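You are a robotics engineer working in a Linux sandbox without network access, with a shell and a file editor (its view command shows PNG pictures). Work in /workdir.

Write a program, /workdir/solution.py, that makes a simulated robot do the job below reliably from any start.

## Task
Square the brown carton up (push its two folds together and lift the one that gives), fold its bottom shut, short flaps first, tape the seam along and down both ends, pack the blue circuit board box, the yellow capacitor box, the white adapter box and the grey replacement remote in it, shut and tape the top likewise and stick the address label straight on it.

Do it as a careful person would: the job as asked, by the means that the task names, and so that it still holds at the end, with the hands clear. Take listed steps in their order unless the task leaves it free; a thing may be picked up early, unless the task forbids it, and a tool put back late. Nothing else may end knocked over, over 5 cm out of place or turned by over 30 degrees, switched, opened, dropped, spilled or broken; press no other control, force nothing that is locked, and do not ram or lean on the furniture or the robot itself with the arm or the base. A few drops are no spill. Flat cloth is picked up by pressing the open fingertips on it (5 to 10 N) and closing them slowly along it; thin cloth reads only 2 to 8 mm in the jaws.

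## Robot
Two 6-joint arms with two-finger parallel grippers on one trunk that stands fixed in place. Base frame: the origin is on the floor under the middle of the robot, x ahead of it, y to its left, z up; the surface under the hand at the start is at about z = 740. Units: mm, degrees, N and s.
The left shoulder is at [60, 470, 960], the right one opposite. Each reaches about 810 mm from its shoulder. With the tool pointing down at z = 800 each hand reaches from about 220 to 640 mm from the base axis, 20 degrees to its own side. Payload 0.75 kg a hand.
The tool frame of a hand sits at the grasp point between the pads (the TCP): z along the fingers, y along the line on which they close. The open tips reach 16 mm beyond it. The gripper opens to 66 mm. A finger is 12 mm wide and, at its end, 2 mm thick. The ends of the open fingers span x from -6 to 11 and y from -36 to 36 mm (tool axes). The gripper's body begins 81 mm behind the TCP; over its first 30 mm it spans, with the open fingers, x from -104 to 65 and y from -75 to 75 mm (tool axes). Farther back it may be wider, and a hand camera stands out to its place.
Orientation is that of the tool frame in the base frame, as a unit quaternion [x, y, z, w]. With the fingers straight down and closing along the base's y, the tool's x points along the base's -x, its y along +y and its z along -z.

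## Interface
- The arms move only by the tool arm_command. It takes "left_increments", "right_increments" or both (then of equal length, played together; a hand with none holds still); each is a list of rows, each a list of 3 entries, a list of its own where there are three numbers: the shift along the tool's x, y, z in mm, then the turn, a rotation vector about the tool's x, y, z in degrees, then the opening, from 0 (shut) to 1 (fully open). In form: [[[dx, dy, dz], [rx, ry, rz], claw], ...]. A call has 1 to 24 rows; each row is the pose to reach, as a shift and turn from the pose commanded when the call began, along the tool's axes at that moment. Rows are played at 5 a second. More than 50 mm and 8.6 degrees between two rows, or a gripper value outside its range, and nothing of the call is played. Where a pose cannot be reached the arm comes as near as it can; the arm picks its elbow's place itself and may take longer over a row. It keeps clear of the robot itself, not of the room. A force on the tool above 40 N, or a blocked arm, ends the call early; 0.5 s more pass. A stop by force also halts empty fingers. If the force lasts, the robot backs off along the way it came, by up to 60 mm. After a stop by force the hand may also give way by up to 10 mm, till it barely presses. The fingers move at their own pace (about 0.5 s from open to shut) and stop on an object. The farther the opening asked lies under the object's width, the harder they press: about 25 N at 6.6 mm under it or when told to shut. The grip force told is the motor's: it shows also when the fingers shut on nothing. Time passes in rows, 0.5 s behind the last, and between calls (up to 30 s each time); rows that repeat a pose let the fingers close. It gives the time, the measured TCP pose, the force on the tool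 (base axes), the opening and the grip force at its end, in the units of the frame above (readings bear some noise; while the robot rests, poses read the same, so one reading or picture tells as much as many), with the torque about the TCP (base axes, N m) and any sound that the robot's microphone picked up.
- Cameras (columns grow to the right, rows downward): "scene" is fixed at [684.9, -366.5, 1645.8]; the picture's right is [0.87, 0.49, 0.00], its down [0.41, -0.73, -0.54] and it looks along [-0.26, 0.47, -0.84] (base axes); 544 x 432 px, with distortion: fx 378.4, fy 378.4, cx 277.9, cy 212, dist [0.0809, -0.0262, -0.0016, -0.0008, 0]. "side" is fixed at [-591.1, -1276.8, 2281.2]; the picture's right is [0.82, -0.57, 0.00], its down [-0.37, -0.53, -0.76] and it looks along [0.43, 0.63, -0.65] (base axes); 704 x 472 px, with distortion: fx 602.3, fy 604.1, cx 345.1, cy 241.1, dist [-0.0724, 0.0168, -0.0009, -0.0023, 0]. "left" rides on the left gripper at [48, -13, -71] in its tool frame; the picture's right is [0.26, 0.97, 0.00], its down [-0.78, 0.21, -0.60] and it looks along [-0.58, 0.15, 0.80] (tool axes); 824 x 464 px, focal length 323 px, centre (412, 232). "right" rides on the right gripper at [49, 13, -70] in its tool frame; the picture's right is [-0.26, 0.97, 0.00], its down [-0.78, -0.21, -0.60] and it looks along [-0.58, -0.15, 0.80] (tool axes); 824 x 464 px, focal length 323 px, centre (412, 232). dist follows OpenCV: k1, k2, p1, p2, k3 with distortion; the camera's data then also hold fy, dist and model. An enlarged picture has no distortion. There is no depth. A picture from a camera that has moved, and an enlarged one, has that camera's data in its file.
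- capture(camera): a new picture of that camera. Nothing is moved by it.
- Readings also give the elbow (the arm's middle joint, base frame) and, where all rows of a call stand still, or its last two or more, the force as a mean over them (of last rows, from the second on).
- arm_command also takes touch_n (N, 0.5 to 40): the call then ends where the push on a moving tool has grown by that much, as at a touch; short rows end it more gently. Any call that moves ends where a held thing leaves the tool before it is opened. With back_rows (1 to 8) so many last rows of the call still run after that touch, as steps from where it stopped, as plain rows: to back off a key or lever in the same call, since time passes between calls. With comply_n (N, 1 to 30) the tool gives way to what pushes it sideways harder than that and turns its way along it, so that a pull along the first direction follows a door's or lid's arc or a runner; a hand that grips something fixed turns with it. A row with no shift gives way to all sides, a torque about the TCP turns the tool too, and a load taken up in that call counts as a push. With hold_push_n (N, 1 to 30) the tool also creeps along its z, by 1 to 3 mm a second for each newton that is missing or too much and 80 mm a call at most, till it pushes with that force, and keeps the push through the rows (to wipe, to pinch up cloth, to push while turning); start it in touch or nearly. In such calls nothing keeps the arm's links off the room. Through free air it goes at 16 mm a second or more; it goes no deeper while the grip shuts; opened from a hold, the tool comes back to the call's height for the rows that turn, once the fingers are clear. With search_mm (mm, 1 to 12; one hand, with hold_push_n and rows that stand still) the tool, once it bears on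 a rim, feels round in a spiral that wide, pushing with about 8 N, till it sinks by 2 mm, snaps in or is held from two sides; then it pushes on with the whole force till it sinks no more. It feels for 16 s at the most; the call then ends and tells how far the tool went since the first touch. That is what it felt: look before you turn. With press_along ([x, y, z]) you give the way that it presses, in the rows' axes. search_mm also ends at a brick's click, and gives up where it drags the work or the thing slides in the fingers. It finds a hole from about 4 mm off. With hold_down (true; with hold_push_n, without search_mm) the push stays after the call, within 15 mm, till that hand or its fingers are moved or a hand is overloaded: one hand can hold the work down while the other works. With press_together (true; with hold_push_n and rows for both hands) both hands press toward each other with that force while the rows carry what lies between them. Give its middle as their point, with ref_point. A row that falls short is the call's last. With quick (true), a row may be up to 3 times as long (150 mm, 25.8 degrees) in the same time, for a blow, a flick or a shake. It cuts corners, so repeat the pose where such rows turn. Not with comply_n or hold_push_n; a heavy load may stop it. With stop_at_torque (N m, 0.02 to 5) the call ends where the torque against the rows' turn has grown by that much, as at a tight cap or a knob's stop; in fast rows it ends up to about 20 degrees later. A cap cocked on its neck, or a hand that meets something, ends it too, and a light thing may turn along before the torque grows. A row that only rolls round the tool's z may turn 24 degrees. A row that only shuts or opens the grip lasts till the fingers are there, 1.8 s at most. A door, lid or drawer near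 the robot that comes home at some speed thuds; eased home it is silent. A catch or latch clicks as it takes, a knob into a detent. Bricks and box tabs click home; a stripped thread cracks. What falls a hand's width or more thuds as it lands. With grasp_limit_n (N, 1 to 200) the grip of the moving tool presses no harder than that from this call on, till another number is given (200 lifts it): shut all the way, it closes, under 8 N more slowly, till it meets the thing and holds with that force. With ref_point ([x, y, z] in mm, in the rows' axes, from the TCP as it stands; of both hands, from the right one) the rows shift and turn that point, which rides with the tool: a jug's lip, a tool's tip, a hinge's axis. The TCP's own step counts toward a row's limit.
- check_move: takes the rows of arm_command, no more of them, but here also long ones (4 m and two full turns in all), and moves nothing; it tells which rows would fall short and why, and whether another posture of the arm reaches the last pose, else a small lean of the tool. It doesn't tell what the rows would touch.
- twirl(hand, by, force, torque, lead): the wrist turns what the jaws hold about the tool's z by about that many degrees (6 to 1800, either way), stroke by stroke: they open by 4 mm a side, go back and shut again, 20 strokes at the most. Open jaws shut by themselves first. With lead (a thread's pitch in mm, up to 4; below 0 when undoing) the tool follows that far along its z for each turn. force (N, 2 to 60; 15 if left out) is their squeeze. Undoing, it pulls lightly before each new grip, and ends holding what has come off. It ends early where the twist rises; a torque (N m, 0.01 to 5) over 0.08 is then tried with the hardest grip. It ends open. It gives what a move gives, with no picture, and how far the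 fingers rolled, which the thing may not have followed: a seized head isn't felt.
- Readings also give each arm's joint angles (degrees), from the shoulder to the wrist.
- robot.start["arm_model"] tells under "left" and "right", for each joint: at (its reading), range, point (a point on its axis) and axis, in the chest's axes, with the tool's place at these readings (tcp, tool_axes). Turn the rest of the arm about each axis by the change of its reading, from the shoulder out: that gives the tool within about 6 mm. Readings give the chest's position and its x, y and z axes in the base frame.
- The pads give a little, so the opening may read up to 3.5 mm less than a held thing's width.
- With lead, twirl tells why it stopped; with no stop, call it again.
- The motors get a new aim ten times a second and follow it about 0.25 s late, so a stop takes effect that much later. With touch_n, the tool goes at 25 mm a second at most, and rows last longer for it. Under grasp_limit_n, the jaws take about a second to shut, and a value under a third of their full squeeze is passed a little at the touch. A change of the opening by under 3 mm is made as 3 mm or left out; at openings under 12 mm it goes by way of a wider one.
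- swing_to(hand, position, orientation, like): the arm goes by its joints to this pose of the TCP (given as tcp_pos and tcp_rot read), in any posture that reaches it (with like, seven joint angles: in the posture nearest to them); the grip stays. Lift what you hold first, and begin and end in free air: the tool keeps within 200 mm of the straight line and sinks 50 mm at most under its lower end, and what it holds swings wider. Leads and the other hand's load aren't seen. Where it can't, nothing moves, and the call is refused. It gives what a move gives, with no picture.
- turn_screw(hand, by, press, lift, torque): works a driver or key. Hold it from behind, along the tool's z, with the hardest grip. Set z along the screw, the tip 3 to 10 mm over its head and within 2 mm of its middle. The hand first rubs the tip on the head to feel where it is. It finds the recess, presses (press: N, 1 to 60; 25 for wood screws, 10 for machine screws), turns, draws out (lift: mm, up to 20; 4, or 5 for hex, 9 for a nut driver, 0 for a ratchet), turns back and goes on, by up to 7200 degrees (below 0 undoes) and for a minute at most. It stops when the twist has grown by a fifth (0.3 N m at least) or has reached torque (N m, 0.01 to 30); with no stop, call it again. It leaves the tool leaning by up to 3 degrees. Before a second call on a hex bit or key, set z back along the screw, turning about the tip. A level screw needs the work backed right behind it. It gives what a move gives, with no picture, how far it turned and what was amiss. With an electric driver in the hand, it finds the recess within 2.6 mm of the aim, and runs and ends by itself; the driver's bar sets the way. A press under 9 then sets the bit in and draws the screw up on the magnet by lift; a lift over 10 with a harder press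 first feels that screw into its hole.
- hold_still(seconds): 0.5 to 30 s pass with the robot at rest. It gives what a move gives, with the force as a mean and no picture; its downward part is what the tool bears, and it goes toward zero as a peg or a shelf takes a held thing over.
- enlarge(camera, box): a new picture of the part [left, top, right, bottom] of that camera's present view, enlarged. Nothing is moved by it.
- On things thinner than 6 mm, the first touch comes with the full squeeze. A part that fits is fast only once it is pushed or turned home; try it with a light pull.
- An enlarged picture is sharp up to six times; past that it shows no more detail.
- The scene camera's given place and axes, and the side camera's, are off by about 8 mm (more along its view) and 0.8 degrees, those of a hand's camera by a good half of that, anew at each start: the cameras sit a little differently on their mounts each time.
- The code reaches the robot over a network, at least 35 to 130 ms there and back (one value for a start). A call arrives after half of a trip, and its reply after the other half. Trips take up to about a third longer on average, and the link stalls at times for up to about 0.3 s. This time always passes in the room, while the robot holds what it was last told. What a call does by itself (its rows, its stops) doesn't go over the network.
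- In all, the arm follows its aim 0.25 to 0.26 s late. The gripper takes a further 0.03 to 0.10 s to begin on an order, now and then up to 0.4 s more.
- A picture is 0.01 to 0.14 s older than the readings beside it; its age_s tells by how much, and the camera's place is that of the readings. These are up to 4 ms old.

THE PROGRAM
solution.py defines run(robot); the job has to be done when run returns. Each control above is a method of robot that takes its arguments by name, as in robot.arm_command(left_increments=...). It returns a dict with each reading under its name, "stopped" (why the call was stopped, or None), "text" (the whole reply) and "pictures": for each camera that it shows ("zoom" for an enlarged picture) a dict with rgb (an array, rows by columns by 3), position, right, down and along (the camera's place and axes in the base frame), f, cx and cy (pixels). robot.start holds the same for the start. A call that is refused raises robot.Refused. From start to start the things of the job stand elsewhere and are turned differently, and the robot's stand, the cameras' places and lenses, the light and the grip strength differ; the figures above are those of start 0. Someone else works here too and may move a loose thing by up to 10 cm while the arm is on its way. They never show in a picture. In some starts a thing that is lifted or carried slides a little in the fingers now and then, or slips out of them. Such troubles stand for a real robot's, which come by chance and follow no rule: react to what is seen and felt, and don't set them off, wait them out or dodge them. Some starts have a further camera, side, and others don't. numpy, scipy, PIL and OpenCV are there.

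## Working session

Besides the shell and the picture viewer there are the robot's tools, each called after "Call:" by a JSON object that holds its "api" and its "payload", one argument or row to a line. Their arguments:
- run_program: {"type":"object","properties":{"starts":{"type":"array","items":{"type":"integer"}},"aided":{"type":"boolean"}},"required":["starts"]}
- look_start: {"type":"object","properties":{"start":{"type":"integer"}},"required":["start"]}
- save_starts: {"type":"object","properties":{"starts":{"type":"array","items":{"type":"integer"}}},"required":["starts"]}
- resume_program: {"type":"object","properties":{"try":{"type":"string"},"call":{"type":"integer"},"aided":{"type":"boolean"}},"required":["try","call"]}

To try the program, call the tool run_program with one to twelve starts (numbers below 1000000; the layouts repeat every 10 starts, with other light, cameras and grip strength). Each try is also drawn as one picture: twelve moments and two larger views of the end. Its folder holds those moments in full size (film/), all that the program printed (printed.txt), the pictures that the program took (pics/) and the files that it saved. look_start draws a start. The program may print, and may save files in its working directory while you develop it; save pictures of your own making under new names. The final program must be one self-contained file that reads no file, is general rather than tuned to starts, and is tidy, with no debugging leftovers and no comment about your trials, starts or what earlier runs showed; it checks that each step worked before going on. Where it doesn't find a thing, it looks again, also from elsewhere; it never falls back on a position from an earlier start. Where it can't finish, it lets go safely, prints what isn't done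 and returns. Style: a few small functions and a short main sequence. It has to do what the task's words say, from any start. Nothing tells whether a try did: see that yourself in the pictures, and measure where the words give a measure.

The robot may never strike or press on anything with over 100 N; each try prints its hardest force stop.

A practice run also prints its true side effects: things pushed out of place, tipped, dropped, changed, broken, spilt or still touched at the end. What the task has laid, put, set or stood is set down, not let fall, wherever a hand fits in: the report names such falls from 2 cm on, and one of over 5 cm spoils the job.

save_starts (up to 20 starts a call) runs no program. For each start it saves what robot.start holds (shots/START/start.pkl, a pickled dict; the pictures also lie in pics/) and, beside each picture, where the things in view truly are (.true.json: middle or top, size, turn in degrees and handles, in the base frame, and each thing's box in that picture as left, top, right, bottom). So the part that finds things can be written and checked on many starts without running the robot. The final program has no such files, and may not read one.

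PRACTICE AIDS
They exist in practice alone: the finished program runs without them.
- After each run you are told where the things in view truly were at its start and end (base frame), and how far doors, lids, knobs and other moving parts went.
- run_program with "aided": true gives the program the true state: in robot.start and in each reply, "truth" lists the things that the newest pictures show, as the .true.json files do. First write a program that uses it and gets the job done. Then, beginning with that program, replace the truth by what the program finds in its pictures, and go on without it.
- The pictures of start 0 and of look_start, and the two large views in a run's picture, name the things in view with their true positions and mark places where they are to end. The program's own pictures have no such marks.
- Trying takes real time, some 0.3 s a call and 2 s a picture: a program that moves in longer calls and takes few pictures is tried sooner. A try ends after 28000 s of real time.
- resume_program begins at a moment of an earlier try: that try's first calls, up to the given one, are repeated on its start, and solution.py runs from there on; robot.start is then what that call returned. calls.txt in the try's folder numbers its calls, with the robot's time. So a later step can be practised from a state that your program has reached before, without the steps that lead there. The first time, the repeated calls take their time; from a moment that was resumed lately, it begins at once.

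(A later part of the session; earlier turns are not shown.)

View /tmp/m.png

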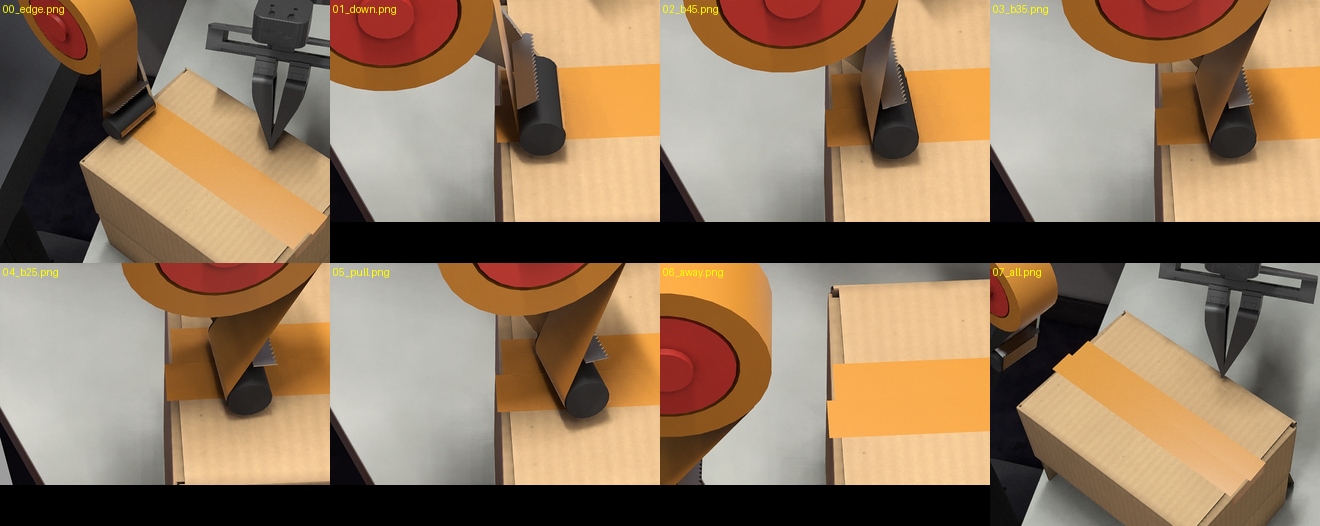

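```bash
cd /workdir; ls; ls dev; cat dev/lib.py
```

```text
__pycache__
dev
pics
runs
shots
solution.py
start0
ana1.py
ana2.py
crop.py
dry.py
e1.py
e2.py
e3.py
e4.py
e5.py
e6.py
e7.py
e8.py
e9.py
g1.py
g2.py
g3.py
g4.py
lay.py
lib.py
lib1.py
mk.py
mk.sh
mont.py
s1.py
s2.py
steps.py
vis.py
zm.py
import numpy as np, json, cv2, pickle
from scipy.spatial.transform import Rotation as Rot
from PIL import Image
np.set_printoptions(precision=1, suppress=True, linewidth=200)
A = lambda *v: np.array(v if len(v) > 1 else v[0], float)
def unit(v):
    v = np.asarray(v, float); return v / np.linalg.norm(v)
def rot(axis, deg): return Rot.from_rotvec(unit(axis) * np.radians(deg)).as_matrix()
X, Y, Z = np.eye(3)
def frame(z, x=None, y=None):
    z = unit(z)
    if x is not None:
        y = unit(np.cross(z, x)); x = np.cross(y, z)
    else:
        x = unit(np.cross(y, z)); y = np.cross(z, x)
    return np.column_stack([x, y, z])
DOWN = frame(-Z, x=-X)
def rv(R): return np.degrees(Rot.from_matrix(R).as_rotvec())
def mat(v): return Rot.from_rotvec(np.radians(v)).as_matrix()
SH = {'left': A(60, 470, 960), 'right': A(60, -470, 960)}
LO = A(-175, -104, 2, -175, -105, -175); HI = A(175, 70, 178, 175, 126, 175)
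UP = np.hypot(60, 300); OFF = np.degrees(np.arctan2(60, 300))
def fk(h, q):
    s = 1 if h == 'right' else -1
    R1 = rot(Z, s * q[0]); R2 = R1 @ rot(Y, q[1]); e = SH[h] + R2 @ A(60, 0, 300)
    R3 = R2 @ rot(Y, q[2]); w = e + R3 @ A(0, 0, 300)
    R = R3 @ rot(Z, s * q[3]) @ rot(Y, q[4]) @ rot(Z, s * q[5])
    return w + R[:, 2] * 200, R, e, w
def ik(h, p, R):
    s = 1 if h == 'right' else -1
    w = p - R[:, 2] * 200 - SH[h]
    d = np.linalg.norm(w); r = np.hypot(w[0], w[1])
    if d > UP + 299.5: return []
    q1 = np.degrees(np.arctan2(w[1], w[0]))
    a = np.degrees(np.arccos((UP**2 + d*d - 300**2) / (2 * UP * d)))
    b = np.degrees(np.arccos((UP**2 + 300**2 - d*d) / (2 * UP * 300)))
    q2 = np.degrees(np.arctan2(r, w[2])) - a - OFF; q3 = 180 - b + OFF
    M = (rot(Z, q1) @ rot(Y, q2 + q3)).T @ R
    out = []
    for f in (1, -1):
        q5 = f * np.degrees(np.arccos(np.clip(M[2, 2], -1, 1)))
        q4 = np.degrees(np.arctan2(f * M[1, 2], f * M[0, 2])); q6 = np.degrees(np.arctan2(f * M[2, 1], -f * M[2, 0]))
        out.append(A(s * q1, q2, q3, s * q4, q5, s * q6))
    return out
def margin(q): return min((q - LO).min(), (HI - q).min())
RESUME = None
def near(h, p, R, q0):
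    c = [q for q in ik(h, A(p), R) if margin(q) > 0]
    return min(c, key=lambda q: np.abs(q - q0).sum()) if c else None
def slack(h, q):
    p, R, e, w = fk(h, q); rad = unit((w - SH[h]) * [1, 1, 0]); g = A((e - SH[h]) @ rad, (w - e) @ rad, (p - w) @ rad) / 300
    return A(0, 0.15 + g @ [0.98, 0.7, 0.38], 0.28, 0, 0, 0), A(0.16, max(0.4, 0.6 + g @ [0.36, 0.29, 0]), 0.42, 0.17, 0.24, 0.17)
class Arm:
    def __init__(s, h, r):
        s.h = h; s.claw = min(1, r[h + '_width'] / 66); s.load = np.zeros(3); s.sync(r)
    def sync(s, r):
        h = s.h; s.p = A(r[h + '_tcp_pos']); s.R = Rot.from_quat(r[h + '_tcp_rot']).as_matrix(); s.sent = (s.p, s.R)
        s.q = A(r[h + '_joint angles'])[[0, 1, 3, 4, 5, 6]]; s.side = np.zeros(6); s.trim = np.zeros(6); s.F = np.zeros(3)
    def order(s, p, R, claw, F):
        q = near(s.h, p, R, s.q)
        if q is None: raise Exception(f'UNREACHABLE {s.h} {p} z={R[:, 2]} {ik(s.h, A(p), R)}')
        if np.abs(q - s.q).max() > 45: print('JUMP', s.h, s.q, q)
        s.side = np.clip(s.side + (q - s.q) / 0.15, -1, 1); s.p, s.R, s.q, s.claw, s.F = p, R, q, claw, F
        sag, fric = slack(s.h, q)
        return (*fk(s.h, q - sag + 0.9 * fric * s.side + s.trim + jac(s.h, q)[:3].T @ (F + s.load) / KQ)[:2], claw)
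def W(p=None, R=None, claw=None, F=None): return (p, R, claw, F)
class Bot:
    def __init__(s, robot):
        s.r = robot; s.last = robot.start; s.n = 0; s.truth = {}; s.log = []
        s.arm = {h: Arm(h, s.last) for h in SH}; s.note(robot.start); s.mem = {}
        if RESUME:
            st = pickle.loads(RESUME)
            for h in SH: s.arm[h].__dict__.update(st[h])
            s.mem = st.get('mem', {})
        s.L, s.R = s.arm['left'], s.arm['right']
    def note(s, r):
        for t in r.get('truth') or []: s.truth[t['name']] = t
    def keep(s): s.log.append(dict(t=s.last['time_s'], state=pickle.dumps({**{h: a.__dict__ for h, a in s.arm.items()}, 'mem': s.mem}), r={k: v for k, v in s.last.items() if k not in ('pictures', 'text', 'truth')}))
    def pose(s, h): return A(s.last[h + '_tcp_pos']), Rot.from_quat(s.last[h + '_tcp_rot']).as_matrix()
    def q(s, h): return A(s.last[h + '_joint angles'])[[0, 1, 3, 4, 5, 6]]
    def move(s, left=None, right=None, step=30, turn=6, **kw):
        """ways of the two hands are matched one by one"""
        ways = {h: w for h, w in (('left', left), ('right', right)) if w}; rows = {h: [] for h in ways}
        for i in range(max(map(len, ways.values()))):
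            legs = {}
            for h, w in ways.items():
                a = s.arm[h]; w = (*w[i], None, None, None) if i < len(w) else (None,) * 4
                p, R, c, F = [d if v is None else v for v, d in zip(w, (a.p, a.R, a.claw, a.F if w[0] is None else np.zeros(3)))]
                legs[h] = (a.p, A(p) - a.p, a.R, rv(a.R.T @ R), c, a.F, A(F) - a.F)
            n = int(max(np.ceil(max(np.linalg.norm(l[1]) / step, np.linalg.norm(l[3]) / turn, np.linalg.norm(l[6]) / 4, 0.1) - 1e-6) for l in legs.values()))
            for k in np.arange(1, n + 1) / n:
                new = {h: s.arm[h].order(p + d * k, R @ mat(v * k), c, F + G * k) for h, (p, d, R, v, c, F, G) in legs.items()}
                old = {h: rows[h][-1] if rows[h] else s.arm[h].sent for h in ways}
                m = int(max(np.ceil(max(np.linalg.norm(new[h][0] - old[h][0]) / 49, np.linalg.norm(rv(old[h][1].T @ new[h][1])) / 8.5, 0.1)) for h in ways))
                for h in ways:
                    (p, R), (p1, R1, c) = old[h][:2], new[h]
                    rows[h] += [(p + (p1 - p) * j / m, R @ mat(rv(R.T @ R1) * j / m), c) for j in range(1, m + 1)]
        for i in range(0, len(rows[h]), 24):
            args = {}
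            for h in ways:
                p0, R0 = s.arm[h].sent; part = rows[h][i:i + 24]; s.arm[h].sent = part[-1][:2]
                args[h + '_increments'] = [[(R0.T @ (p - p0)).tolist(), rv(R0.T @ R).tolist(), float(c)] for p, R, c in part]
            s.last = s.r.arm_command(**args, **kw); s.note(s.last)
            if s.last['stopped']:
                print('STOP', s.last['time_s'], s.last['stopped'][:150])
                for a in s.arm.values(): a.sync(s.last)
                break
        s.keep()
        return not s.last['stopped']
    def go(s, h, *ways, **kw): return s.move(**{h: ways}, **kw)
    def settle(s, *hs, tol=2.0, n=2):
        for _ in range(n):
            off = [h for h in hs if np.linalg.norm(s.pose(h)[0] - s.arm[h].p) > tol]
            for h in off:
                a = s.arm[h]; e = a.q - s.q(h); big = np.abs(e) > 0.1; same = np.sign(e) * a.side > 0.5
                a.trim = a.trim + np.where(big, e * np.where(same, 1, 0.3), 0); a.side = np.where(big, np.sign(e), a.side)
            if off: s.move(**{h: [W()] for h in off})
    def swing(s, h, p, R, flip=0):
        a = s.arm[h]; q = ik(h, A(p), R)[flip]
        s.last = s.r.swing_to(hand=h, position=list(map(float, p)), orientation=Rot.from_matrix(R).as_quat().tolist(), like=np.insert(q, 2, 0).tolist())
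        a.sync(s.last); a.p, a.R, a.q, a.sent = A(p), R, q, (A(p), R); s.keep()
    def snap(s, name, cam='scene', box=None):
        r = s.r.capture(camera=cam) if box is None else s.r.enlarge(camera=cam, box=[int(v) for v in box])
        s.note(r); p = r['pictures']['zoom' if box else cam]
        Image.fromarray(p['rgb']).save(f'{s.n:02d}_{name}.png'); s.n += 1
        return p
    def zoom(s, name, P, r=60, cam='scene'):
        c = s.r.capture(camera=cam)['pictures'][cam]; d = A(P) - c['position']; z = d @ c['along']; H, Wd = c['rgb'].shape[:2]
        u = np.clip(c['cx'] + c['f'] * (d @ c['right']) / z, r, Wd - r); v = np.clip(c['cy'] + c['f'] * (d @ c['down']) / z, r * .75, H - r * .75)
        return s.snap(name, cam, [u - r, v - r * .75, u + r, v + r * .75])
    def done(s): pickle.dump(s.log, open('log.pkl', 'wb'))
    def st(s, tag, cams=('scene',), save=True):
        s.truth = {}
        for c in cams: s.snap(tag + '_' + c, c) if save else s.note(s.r.capture(camera=c))
        T = s.truth; o = [tag]
        for n, t in T.items():
            if n == 'brown carton': o.append(f"C{t['centre']} y{t['yaw']} t{t['tilt']}")
        o += [''.join(w[0] for w in n.split()[2:]) + f"={t['now']:.0f}" for n, t in sorted(T.items()) if 'now' in t and 'carton' in n]
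        print(' '.join(o).replace('.0', ''))
    def br(s, tag, *hs):
        print(tag, s.last['time_s'], ' | '.join(f"{h[0]} p={s.pose(h)[0]} e={s.pose(h)[0] - s.arm[h].p} r={rv(s.pose(h)[1] @ s.arm[h].R.T)} F={A(s.last[h + '_force']).round()} w={s.last[h + '_width']}" for h in hs or SH))
def tilt(d, deg, flip=False):
    """tool pointing down, leaning deg toward the horizontal direction d; camera side behind"""
    z = unit(d) * np.sin(np.radians(deg)) - Z * np.cos(np.radians(deg))
    return frame(z, x=(unit(d) if flip else -unit(d)) * np.cos(np.radians(deg)) + (Z if flip else -Z) * np.sin(np.radians(deg)))
def look_pose(h, target, along, dist, xhint):
    """tool pose whose camera looks at target"""
    sg = 1 if h == 'left' else -1
    cam = A(48, -13 * sg, -71); ca = unit(A(-0.58, 0.15 * sg, 0.80))
    R = frame(along, x=xhint) @ frame(ca, x=X).T
    return A(target) - unit(along) * dist - R @ cam, R
def jac(h, q):
    p0, R0 = fk(h, q)[:2]; J = np.zeros((6, 6))
    for i in range(6):
        d = q.copy(); d[i] += 0.01; p, R = fk(h, d)[:2]
        J[:3, i] = (p - p0) / 1000 / np.radians(0.01); J[3:, i] = rv(R @ R0.T) / 0.01
    return J
KQ = A(2.7, 4.6, 4.0, 1.3, 4.0, 0.25)
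```

```bash
cd /workdir/dev; cat steps.py; echo ------; cat e9.py; echo -----; cat mk.py; cat dry.py
```

```text
def fake(b, name, **kw):
    if type(b.r).__name__ == 'Fake':
        for t in b.r.r['truth']:
            if t['name'] == name: t.update(kw)
GRIP_R = rot(Y, -54) @ rot(Z, 180) @ DOWN; GRIP_P = A(-195, 31, -4)
def gun_at(O, G, F=None, Rg=GRIP_R): return W(O + G @ GRIP_P, G @ Rg, None, F)
def GG(az, be): return rot(Z, az - 90) @ np.column_stack([-Z, X, -Y]) @ rot(Z, be)
def gun(b, tag):
    b.truth = {}
    for c in ('left', 'right', 'scene'): b.note(b.r.capture(camera=c))
    t = b.truth.get('red tape gun'); p, R = b.pose('right')
    if t: print(tag, t['centre'], t['yaw'], t['tilt'], t['foot_top_z'], 'tool c', R.T @ (A(t['centre']) - p), 'F', A(b.last['right_force']), 'w', b.last['right_width'], [v for n, v in b.truth.items() if 'tape' in n and 'gun' not in n])
def take_gun(b, O, yaw):
    p, R = gun_at(O, rot(Z, yaw))[:2]
    b.swing('right', p - R[:, 2] * 60 + Z * 80, R); b.go('right', W(p - R[:, 2] * 10 + Z * 50, claw=0.8), W(p), step=15); b.go('right', W(claw=0)); b.R.load = Z * 5
PARK = A(165, -135, 862); PARK_YAW = 25
def park_gun(b):
    b.st('s', ('scene', 'right'), False); t = b.truth['red tape gun']
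    G = rot(Z, t['yaw']); O = A(t['centre']) - G @ A(-141.5, 50.5, 0); b.mem['gun'] = (O, t['yaw'])
    take_gun(b, O, t['yaw'])
    b.go('right', gun_at(O + Z * 30, G), step=8); b.go('right', gun_at(O + Z * 160, G), step=20); gun(b, 'lift')
    G = rot(Z, PARK_YAW); b.go('right', gun_at(PARK + Z * 60, G), step=25); gun(b, 'over')
    b.R.load = Z * 0; b.go('right', gun_at(PARK - Z * 2, G, -Z * 3), step=6); gun(b, 'down')
    b.go('right', W(claw=0.8)); b.go('right', W(b.R.p + Z * 100), step=20); gun(b, 'parked')
    b.swing('right', A(330, -230, 950), tilt(Y, 6))
def carton(b):
    b.st('c', ('scene', 'left', 'right'), False); t = b.truth['brown carton']; c = A(t['centre']); c[2] = 740
    return c, rot(Z, t['yaw'] + 180) @ X
def drag(b):
    c, u = carton(b); R = tilt(-u, 10)
    b.swing('left', c + Z * 130, R); b.go('left', W(c + Z * 40, claw=1)); b.go('left', W(c + Z * 24, F=-Z * 12), step=8)
    b.go('left', W(A(445, 130, 764), tilt(-Y, 10), F=-Z * 12), step=15, turn=3); b.go('left', W(A(445, 130, 770)), W(A(445, 240, 880)))
    fake(b, 'brown carton', centre=[445, 130, 742], yaw=-90)
TIP = A(-6, 0, 16)
def open_carton(b):
    c, u = carton(b)
    def lp(t, back, F): R = tilt(-u, t); return W(c + u * (110 + back) + Z * 12 * np.sin(np.radians(t)) - R @ TIP, R, 0.8, F)
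    def rp(t, at, F): R = tilt(u, t); return W(at - R @ TIP, R, 0.8, F)
    f = c - u * 260 + Z * 1; up = lambda w, z: W(w[0] + Z * z, w[1], w[2])
    l, r = lp(15, 10, -Z * 4), rp(6, f - u * 10, -Z * 4)
    b.move([up(l, 60), up(l, 15)], [up(r, 60), up(r, 15)]); b.move([l], [r], step=6); b.br('dn')
    b.move([lp(15, 0, -u * 20 - Z * 3)], [rp(6, f, u * 20 - Z * 2)], step=4); b.br('push')
    b.go('right', rp(6, f + Z * 45 + u * 5, u * 20), step=5); b.br('lift'); b.st('lift', ('scene', 'right'), False)
    L, R = [], []
    for a in range(21, 88, 3):
        P = np.interp(a, (20, 45), (12, 4)); r = np.radians(a); at = c - u * 110 + 150 * (-u * np.cos(r) + Z * np.sin(r)) - Z * 10 + Z * 3
        L.append(lp(np.interp(a, (20, 75), (15, 38)), 0, -u * P - Z * 3)); R.append(rp(6 + 0.45 * (a - 18), at, u * P))
    b.move(L, R); b.br('up'); b.st('up', ('scene', 'right'), False)
    b.move([W(L[-1][0], L[-1][1], 0.8, -Z * 2)], [W(w[0], w[1]) for w in R[::-1][:-4]])
    b.move([W(b.L.p + u * 15 + Z * 10), W(b.L.p + u * 30 + Z * 150)], [W(b.R.p - u * 40), W(b.R.p - u * 90 + Z * 120)]); b.st('rel', ('scene', 'right'))
def stand_up(b):
    fake(b, 'brown carton left wall', now=38)
    c, u = carton(b); v = np.cross(u, Z); a = np.radians(b.truth['brown carton left wall']['now']); h = 150 * np.sin(a)
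    g = c - u * 150 * np.cos(a) + u * 55 - v * 95 + Z * (h + 3)
    def hand(u, pitch): v = np.cross(u, Z); return frame(v * np.cos(np.radians(pitch)) - Z * np.sin(np.radians(pitch)), x=u)
    R = hand(u, 20); b.swing('left', g - v * 70 + Z * 100, R); b.go('left', W(g - v * 60 + Z * 22, claw=1), W(g + Z * 5), step=15); b.go('left', W(claw=0)); b.br('pinch', 'left'); b.st('pinch', ('scene', 'left'))
    u1 = rot(Z, 75) @ X; v1 = np.cross(u1, Z); g1 = A(370, 110, 740) + u1 * (55 - 75 * np.cos(a)) + v1 * h / 2; ways = []
    for th in range(10, 91, 10):
        k = th / 90; r = np.radians(th); p = g + (g1 - g) * k; p[2] = 740 + 224 * np.sin(r) + h * np.cos(r) + 8
        ways.append(W(p, hand(unit(u + (u1 - u) * k), 20 + th * 70 / 90)))
    b.go('left', *ways); b.st('hang'); b.go('left', W(g1 + Z * 220), step=4); b.st('set'); b.go('left', W(claw=0.8)); b.go('left', W(g1 + Z * 300)); b.st('stood', ('scene', 'left')); print(b.truth['brown carton'], b.truth['brown carton left wall'])
def standing(b, tag='c', save=False):
    """centre, u (right->left), w (front->back), angle of the standing carton"""
    b.st(tag, ('scene', 'left', 'right'), save); t = b.truth['brown carton']; u = rot(Z, t['yaw'] + 180) @ X
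    a = next((180 - v['now'] if 'back' in n else v['now']) for n, v in b.truth.items() if n.endswith('wall')); n = np.cross(u, Z) * np.sign(t['centre'][2] - 830)
    w = -u * np.cos(np.radians(a)) + n * np.sin(np.radians(a)); c = A(t['centre']) + w * 75; c[2] = 0
    return c, u, w, a
def diag(a): return np.sqrt(220**2 + 150**2 + 2 * 220 * 150 * np.cos(np.radians(a)))
def squeeze(b, to=143):
    fake(b, 'brown carton', centre=[342, 179, 866], yaw=-103); fake(b, 'brown carton left wall', now=31); fake(b, 'brown carton back wall', now=149); fake(b, 'brown carton right wall', now=31)
    c, u, w, a0 = standing(b); d = unit(220 * u - 150 * w); H = 18
    def ends(c, d, a, back=0):
        r = diag(a) / 2 - H / np.tan(np.radians(a / 2)) + 16 + back
        return [W(c + d * s * r + Z * 872, tilt(-d * s, 75), 2 * H / 66) for s in (1, -1)]
    l, r = ends(c, d, a0, 80); b.go('left', W(b.L.p + A(0, 200, 0)))
    b.swing('left', l[0] + Z * 60, l[1]); b.swing('right', r[0] + Z * 30, r[1]); b.move([W(l[0], l[1], 1)], [W(r[0], r[1], 1)])
    l, r = ends(c, d, a0, 15); b.move([W(l[0], l[1], 0.9)], [W(r[0], r[1], 0.9)], step=15); b.st('in')
    c1 = A(440, 50, 0)
    for lo, hi in ((a0, 60), (60, 90), (90, 120), (120, to)):
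        L, R = zip(*[ends(c + (c1 - c) * np.clip((a - a0) / (90 - a0), 0, 1), d, a) for a in np.linspace(lo, hi, 9)[1:]])
        b.move(L, R); b.br(f'a{hi}'); b.st(f'a{hi}')
    L, R = zip(*[ends(c1, d, a) for a in np.linspace(to, 80, 12)[1:]], ends(c1, d, 80, 50)); b.move(L, R); print(standing(b, 'sq', True))
    b.r.hold_still(seconds=20); print(standing(b, 'sq2'))
def wall(b, tag, save=False):
    b.st(tag, ('scene', 'left', 'right'), save)
    return next((180 - v['now'] if 'back' in n else v['now']) for n, v in b.truth.items() if n.endswith('wall'))
def vblock(c, u, a, F=None, back=0, dz=0):
    r = np.radians(a); p = np.radians(55); g = 66; D = np.interp(a, (55, 80), (22, 37)); e = max(r, p)
    z = u * np.cos(p) - Z * np.sin(p); up = u * np.sin(p) + Z * np.cos(p)
    f = c - u * 112 + Z * 2 + 150 * (-u * np.cos(r) + Z * np.sin(r))
    tipA = f + D * (u * np.cos(e) - Z * np.sin(e))
    return W(tipA + up * g / 2 - z * 16 + (Z * 0.8 - u * 0.6) * back + Z * dz, frame(z, y=up), g / 66, F)
def lying(b, tag):
    a = wall(b, tag); t = b.truth['brown carton inside']; u = rot(Z, t['yaw'] + 180) @ X
    if 'brown carton' in b.truth: c = A(b.truth['brown carton']['centre'])
    else: c = A(t['top']) + np.cross(u, Z) * 45
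    c[2] = 740; return c, u, a
def hz(az): return rot(Z, az) @ X
def azim(u): return np.degrees(np.arctan2(u[1], u[0]))
def lying(b, tag):
    a = wall(b, tag); T = b.truth
    if 'brown carton' in T: c = A(T['brown carton']['centre']); u = hz(T['brown carton']['yaw'] + 180)
    else:
        l, r = T['brown carton left wall'], T['brown carton right wall']; u = unit((A(l['centre']) - A(r['centre'])) * [1, 1, 0]); c = A(l['pivot']) - u * 111 + u * 150 * np.cos(np.radians(a))
    c[2] = 740; return c, u, a
def stand_up(b, c1, az1):
    fake(b, 'brown carton', centre=[453, 75, 742], yaw=-87); fake(b, 'brown carton left wall', now=90); fake(b, 'brown carton back wall', now=90); fake(b, 'brown carton right wall', now=90)
    c, u, a = lying(b, 'ly'); az = azim(u); g = A(78 - 3 + 3 * np.sin(np.radians(a)), 55 - 150 * np.cos(np.radians(a)), 98); Rg = frame(-Z * np.cos(np.radians(35)) - Y * np.sin(np.radians(35)), x=Y)
    def at(th, up=0, back=0):
        k = th / 90; Rc = rot(Z, az + (az1 - az) * k - 90) @ rot(Y, th - 90); p = c + (c1 - c) * k
        p[2] = 740 + 75 * np.cos(np.radians(th)) + 127 * np.sin(np.radians(th)) + up
        return W(p + Rc @ (g - Rg[:, 2] * back), Rc @ Rg)
    p, R = at(0, 30, 90)[:2]; b.go('left', W(b.L.p + A(-40, 60, 40))); b.swing('left', p, R); b.go('left', W(at(0, 0, 70)[0], claw=1), at(0), step=15); b.go('left', W(claw=0)); b.br('pinch', 'left'); b.st('pinch')
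    b.go('left', *[at(th, 8) for th in range(10, 91, 10)]); b.st('hang'); b.go('left', at(90, -2), step=4); b.st('set', save=False); b.go('left', W(claw=0.8)); b.go('left', at(90, 20, 80)); b.st('stood')
def upright(b, tag, save=False):
    """centre, u, n (u turned right) of the standing carton"""
    a = wall(b, tag, save); T = b.truth
    if 'brown carton' in T: t = T['brown carton']; u = hz(t['yaw'] + 180); f = A(t['centre'])
    else:
        t = T['brown carton back wall']; l = T['brown carton left wall']; u = None
    ws = [A(v['centre']) for n, v in T.items() if n.endswith(' wall') and ('left' in n or 'right' in n)]
    if len(ws) == 2: c = (ws[0] + ws[1]) / 2; u = unit((ws[0] - ws[1]) * [1, 1, 0])
    else: c = (f + A(T['brown carton back wall']['centre'])) / 2
    if u[1] - u[0] < 0: u = -u
    c[2] = 0; return c, u, np.cross(u, Z)
def poke(P, d, t, claw=0, F=None):
    R = tilt(d, t); return W(P - R @ A(0, 0, 16), R, claw, F)
def on_flap(c, d, half, rim, phi, rho, side=0):
    """point on the outer face of the flap whose wall faces d"""
    r = np.radians(phi); e = Z * np.cos(r) - d * np.sin(r); out = d * np.cos(r) + Z * np.sin(r)
    return c + d * half + Z * rim + e * rho + out * 6 + side
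def wait(b, s):
    for _ in range(int(s // 30)): b.r.hold_still(seconds=30)
def short_flaps(b, rim=917, to=135, hold=90):
    c, u, n = upright(b, 'up'); az = azim(u)
    def both(phi, out=0, up=0, F=None):
        rho = np.interp(phi, (30, 80), (55, 47)); t = np.interp(phi, (40, 90), (30, 22))
        return ([poke(on_flap(c, u, 110, rim, phi, rho, -n * 25 * np.clip(phi / 60, 0, 1)) + u * out + Z * up, hz(az + 125), t, 0, F)],
                [poke(on_flap(c, -u, 110, rim, phi, rho, n * 32) - u * out + Z * up, hz(az - 75), np.interp(phi, (40, 80), (30, 19)), 0, F)])
    b.move(*both(40, 0, 25))
    L, R = zip(*[both(p, F=-Z * 8) for p in np.linspace(45, to + 5, 9)]); b.move([w[0] for w in L], [w[0] for w in R]); b.br('p'); b.st('p', ('scene', 'left', 'right'))
    wait(b, hold); b.st('h', ('scene', 'left', 'right'), False)
    b.move(*both(100, 0, 10)); b.move([W(b.L.p + A(0, 20, 80)), W(b.L.p + A(0, 90, 120))], [W(b.R.p + A(-20, -20, 70), tilt(hz(80), 30)), W(b.R.p + A(-60, -100, 130), tilt(hz(80), 30))])
def long_flaps(b, rim=921, hold=60):
    c, u, n = upright(b, 'rel'); az = azim(u)
    def longs(phi, rho=55, out=0, up=0, F=None):
        return ([poke(on_flap(c, n, 75, rim, phi, rho, u * 25) + n * out + Z * up, hz(-75), 38, 0, F)], [poke(on_flap(c, -n, 75, rim, phi, rho, u * 25) - n * out + Z * up, n, 45, 0, F)])
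    b.move(*longs(0, 55, 25, 80)); b.move(*longs(0, 55, 25))
    for lo, hi in ((0, 40), (45, 90)):
        L, R = zip(*[longs(p, np.interp(p, (40, 80), (55, 45)), F=-Z * 12 * np.sin(np.radians(p))) for p in np.linspace(lo, hi, 8)]); b.move([w[0] for w in L], [w[0] for w in R]); b.br(f'l{hi}'); b.st(f'l{hi}', ('scene', 'left', 'right'))
    wait(b, hold); b.move(*longs(60, 50, 0, 10)); b.move(*longs(30, 55, 50, 60))
def straddle(b, rim=925, at=75):
    c, u, n = upright(b, 'rel', True); P = c + u * at + Z * rim
    b.go('left', poke(P + Z * 70, -u, 40, 0.7)); b.go('left', poke(P + Z * 35, -u, 40, 0.7), poke(P + Z * 3, -u, 40, 0.7, -Z * 20), step=6); b.br('straddle', 'left'); b.st('straddle', ('scene', 'left'))

def gun_true(b):
    b.truth = {}
    for c in ('left', 'right', 'scene'): b.note(b.r.capture(camera=c))
    return b.truth['red tape gun']
def fetch_gun(b):
    fake(b, 'red tape gun', centre=[15, -158, 862], yaw=21)
    b.go('right', W(b.R.p + A(-40, -90, 60))); t = dict(centre=[15, -158, 862], yaw=21); G = rot(Z, t['yaw']); O = A(t['centre']) - G @ A(-141.5, 50.5, 0)
    take_gun(b, O, t['yaw']); b.go('right', gun_at(O + Z * 30, G), step=8); b.go('right', gun_at(O + Z * 120, G), step=20); gun(b, 'lift')
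    p0 = b.R.p; p1 = A(330, -330, 1080)
    b.go('right', *[W(p0 + (p1 - p0) * k + Z * 60 * np.sin(k * np.pi), rot(Z, t['yaw'] + (-115 - t['yaw']) * k) @ rot(Y, 54 * min(1, 2 * k)) @ GRIP_R) for k in np.linspace(0, 1, 11)[1:]])
def gun_pose(b, G0):
    from scipy.optimize import least_squares
    t = gun_true(b); c = A(t['centre']); h = A(t['handles'][0]) - c
    def res(v):
        G = mat(v) @ G0; x = G[:, 0]; e = hz(t['yaw'])
        return [*(G @ A(-93.6, -17.5, 0) - h), 2 * (np.degrees(np.arccos(G[2, 2])) - t['tilt']), (x[0] * e[1] - x[1] * e[0]) * 200, 0.3 * (v @ G0[:, 0])]
    G = mat(least_squares(res, np.zeros(3)).x) @ G0
    return c - G @ A(-141.5, 50.5, 0), G
def regrip(b, G0):
    if type(b.r).__name__ == 'Fake': b.mem.setdefault('grip', (rot(Y, -9) @ GRIP_R, GRIP_P)); return
    O, G = gun_pose(b, G0); p, R = b.pose('right'); b.mem['grip'] = (G.T @ R, G.T @ (p - O)); print('grip', rv(G.T @ R @ GRIP_R.T), G.T @ (p - O))
def gat(b, O, G, F=None): Rg, pg = b.mem['grip']; return W(O + G @ pg, G @ Rg, None, F)
def shower(b, c, u, n):
    def show(tag, P, G, cam='scene', r=45):
        if type(b.r).__name__ == 'Fake': return
        O, Gt = gun_pose(b, G); print(tag, 'roller', A((O - c) @ u, (O - c) @ n, O[2]), 'rot', A(u, n, Z) @ rv(Gt @ G.T), 'F', A(u, n, Z) @ A(b.last['right_force'])); b.st(tag, save=False)
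        if P is not None: b.zoom(tag, P, r, cam)
    return show
------
def main(b):
    c, u = A(416, -51.5, 0), hz(155); n = np.cross(u, Z); az = 65; show = shower(b, c, u, n); P = lambda s, z: c + u * s + Z * z
    if type(b.r).__name__ == 'Fake': regrip(b, 0)
    G = GG(az, 28); regrip(b, G)
    b.go('right', gat(b, P(-42, 932), G, -Z * 15))
    b.go('left', W(b.L.p + Z * 30), W(b.L.p + Z * 70 + n * 120)); show('off', None, G)
    b.go('right', gat(b, P(25, 932), GG(az, 35), -Z * 15 + u * 3), step=5); show('mid', None, GG(az, 35))
    Q = P(-30, 923) + n * 48; d = hz(270)
    b.go('left', poke(Q + Z * 30 + n * 30, d, 45), poke(Q + Z * 15, d, 45)); b.go('left', poke(Q, d, 45, 0, -Z * 15), step=5); b.br('hold', 'left')
    G = GG(az, 55); b.go('right', gat(b, P(105, 932), G, -Z * 10 + u * 3), step=5, turn=2); show('edge', P(50, 920), G, r=70)
    G = GG(az, 60); b.go('right', gat(b, P(114, 932), G, -Z * 8), gat(b, P(122, 928), G, -Z * 5 - u * 4), gat(b, P(125, 918), G, -u * 5), gat(b, P(125, 865), G, -u * 5), step=4); show('down', P(110, 890), G, 'side', 40)
    for be in (45, 35, 25):
        G = GG(az, be); off = max(12, 25 * np.cos(np.radians(be)) - 11 * np.sin(np.radians(be)))
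        b.go('right', gat(b, P(113 + off, 863), G, -u * 5), turn=2); show(f'b{be}', P(110, 890), G, 'side', 40)
    b.go('right', gat(b, P(113 + off + 5, 845), G), step=3); show('pull', P(110, 890), G, 'side', 40)
    b.go('right', gat(b, P(113 + off + 45, 860), GG(az, 35)), step=5); show('away', P(110, 890), G, 'side', 40); b.zoom('all', P(0, 900), 70)
-----
#!/usr/bin/env python3
"""mk.py exp.py [run_prefix call]  (call: number, or t=SECONDS for the last call at that time)"""
import sys, pickle, glob, py_compile, os
os.chdir('/workdir/dev')
src = open('lib.py').read()
if len(sys.argv) > 2:
    d = glob.glob(f'/workdir/runs/{sys.argv[2]}*')[0]
    calls = [l.split() for l in open(d + '/calls.txt') if l[0].isdigit()]
    a = sys.argv[3] if len(sys.argv) > 3 else calls[-1][0]
    n = int([c for c in calls if float(c[1]) <= float(a[2:]) + 0.051][-1][0]) if a.startswith('t=') else int(a)
    t = float([c for c in calls if int(c[0]) == n][0][1])
    e = [e for e in pickle.load(open(d + '/log.pkl', 'rb')) if e['t'] <= t + 0.051][-1]; print('resume', os.path.basename(d), n, t, e['t'])
    src = src.replace('RESUME = None', 'RESUME = ' + repr(e['state']))
open('../solution.py', 'w').write(src + open('steps.py').read() + open(sys.argv[1]).read() + '''
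def run(robot):
    b = Bot(robot)
    try: main(b)
    except Exception:
        import traceback; print(traceback.format_exc()[-600:])
    b.done()
'''); py_compile.compile('../solution.py', doraise=True)
#!/usr/bin/env python3
"""dry.py [start]: run ../solution.py on an ideal fake robot; prints reach / singularity trouble"""
import sys, os, pickle, json, glob, io, contextlib
os.makedirs('/tmp/dry', exist_ok=True); os.chdir('/tmp/dry')
S = {}; exec(open('/workdir/solution.py').read(), S); globals().update({k: v for k, v in S.items() if k[0] != '_'})
n = sys.argv[1] if len(sys.argv) > 1 else '3'
class Fake:
    Refused = Exception
    def __init__(s):
        s.start = pickle.load(open(f'/workdir/shots/{n}/start.pkl', 'rb')); T = {}
        for f in glob.glob(f'/workdir/shots/{n}/pics/*.true.json'):
            for t in json.load(open(f))['things']: T[t['name']] = t
        s.start['truth'] = list(T.values()); s.r = dict(s.start); s.k = 0
        s.q = {h: A(s.r[h + '_joint angles'])[[0, 1, 3, 4, 5, 6]] for h in SH}
        s.P = {h: (A(s.r[h + '_tcp_pos']), Rot.from_quat(s.r[h + '_tcp_rot']).as_matrix()) for h in SH}
        if RESUME:
            st = pickle.loads(RESUME); s.q = {h: st[h]['q'] for h in SH}; s.P = {h: st[h]['sent'] for h in SH}
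    def out(s):
        for h in SH:
            q = s.q[h] + slack(h, s.q[h])[0]; p, R = fk(h, q)[:2]
            s.r.update({h + '_tcp_pos': p, h + '_tcp_rot': Rot.from_matrix(R).as_quat(), h + '_joint angles': np.insert(q, 2, 0)})
        s.r['stopped'] = None; s.r['text'] = ''; s.r['pictures'] = {**s.start['pictures'], 'zoom': s.start['pictures']['scene']}; return dict(s.r)
    def arm_command(s, **kw):
        s.k += 1
        for h in SH:
            rows = kw.get(h + '_increments')
            if not rows: continue
            p0, R0 = s.P[h]; D = []; Q = []
            for d, v, c in rows:
                s.P[h] = (p0 + R0 @ A(d), R0 @ mat(A(v))); q = near(h, *s.P[h], s.q[h])
                if q is None: print('  !! unreachable', h, s.P[h][0]); continue
                s.q[h] = q; Q.append(q); D.append(np.linalg.norm(fk(h, q)[3] - SH[h]))
            Q = A(Q)
            if max(D) > 575 or np.abs(Q[:, 4]).min() < 15 or min(map(margin, Q)) < 6:
                print(f'  !! call {s.k} {h} to {s.P[h][0]} reach {max(D):.0f} j5min {np.abs(Q[:, 4]).min():.0f} margin {min(map(margin, Q)):.0f} q {Q[-1].round()}')
        s.r['time_s'] = round(s.r['time_s'] + len(rows or [1]) * .2 + .6, 1); return s.out()
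    def swing_to(s, hand, position, orientation, like):
        s.k += 1; s.P[hand] = (A(position), Rot.from_quat(orientation).as_matrix()); s.q[hand] = A(like)[[0, 1, 3, 4, 5, 6]]; return s.out()
    def capture(s, **kw): return s.out()
    enlarge = hold_still = capture
buf = io.StringIO()
with contextlib.redirect_stdout(buf): f = Fake(); S['run'](f)
L = buf.getvalue().split('\n'); bad = [i for i, l in enumerate(L) if any(k in l for k in ('!!', 'JUMP', 'Error', 'Exception', 'line '))]
print('\n'.join(L[i][:220] for i in bad[:25])); print('dry done', f.k, 'calls', f.r['time_s'], 's')
```

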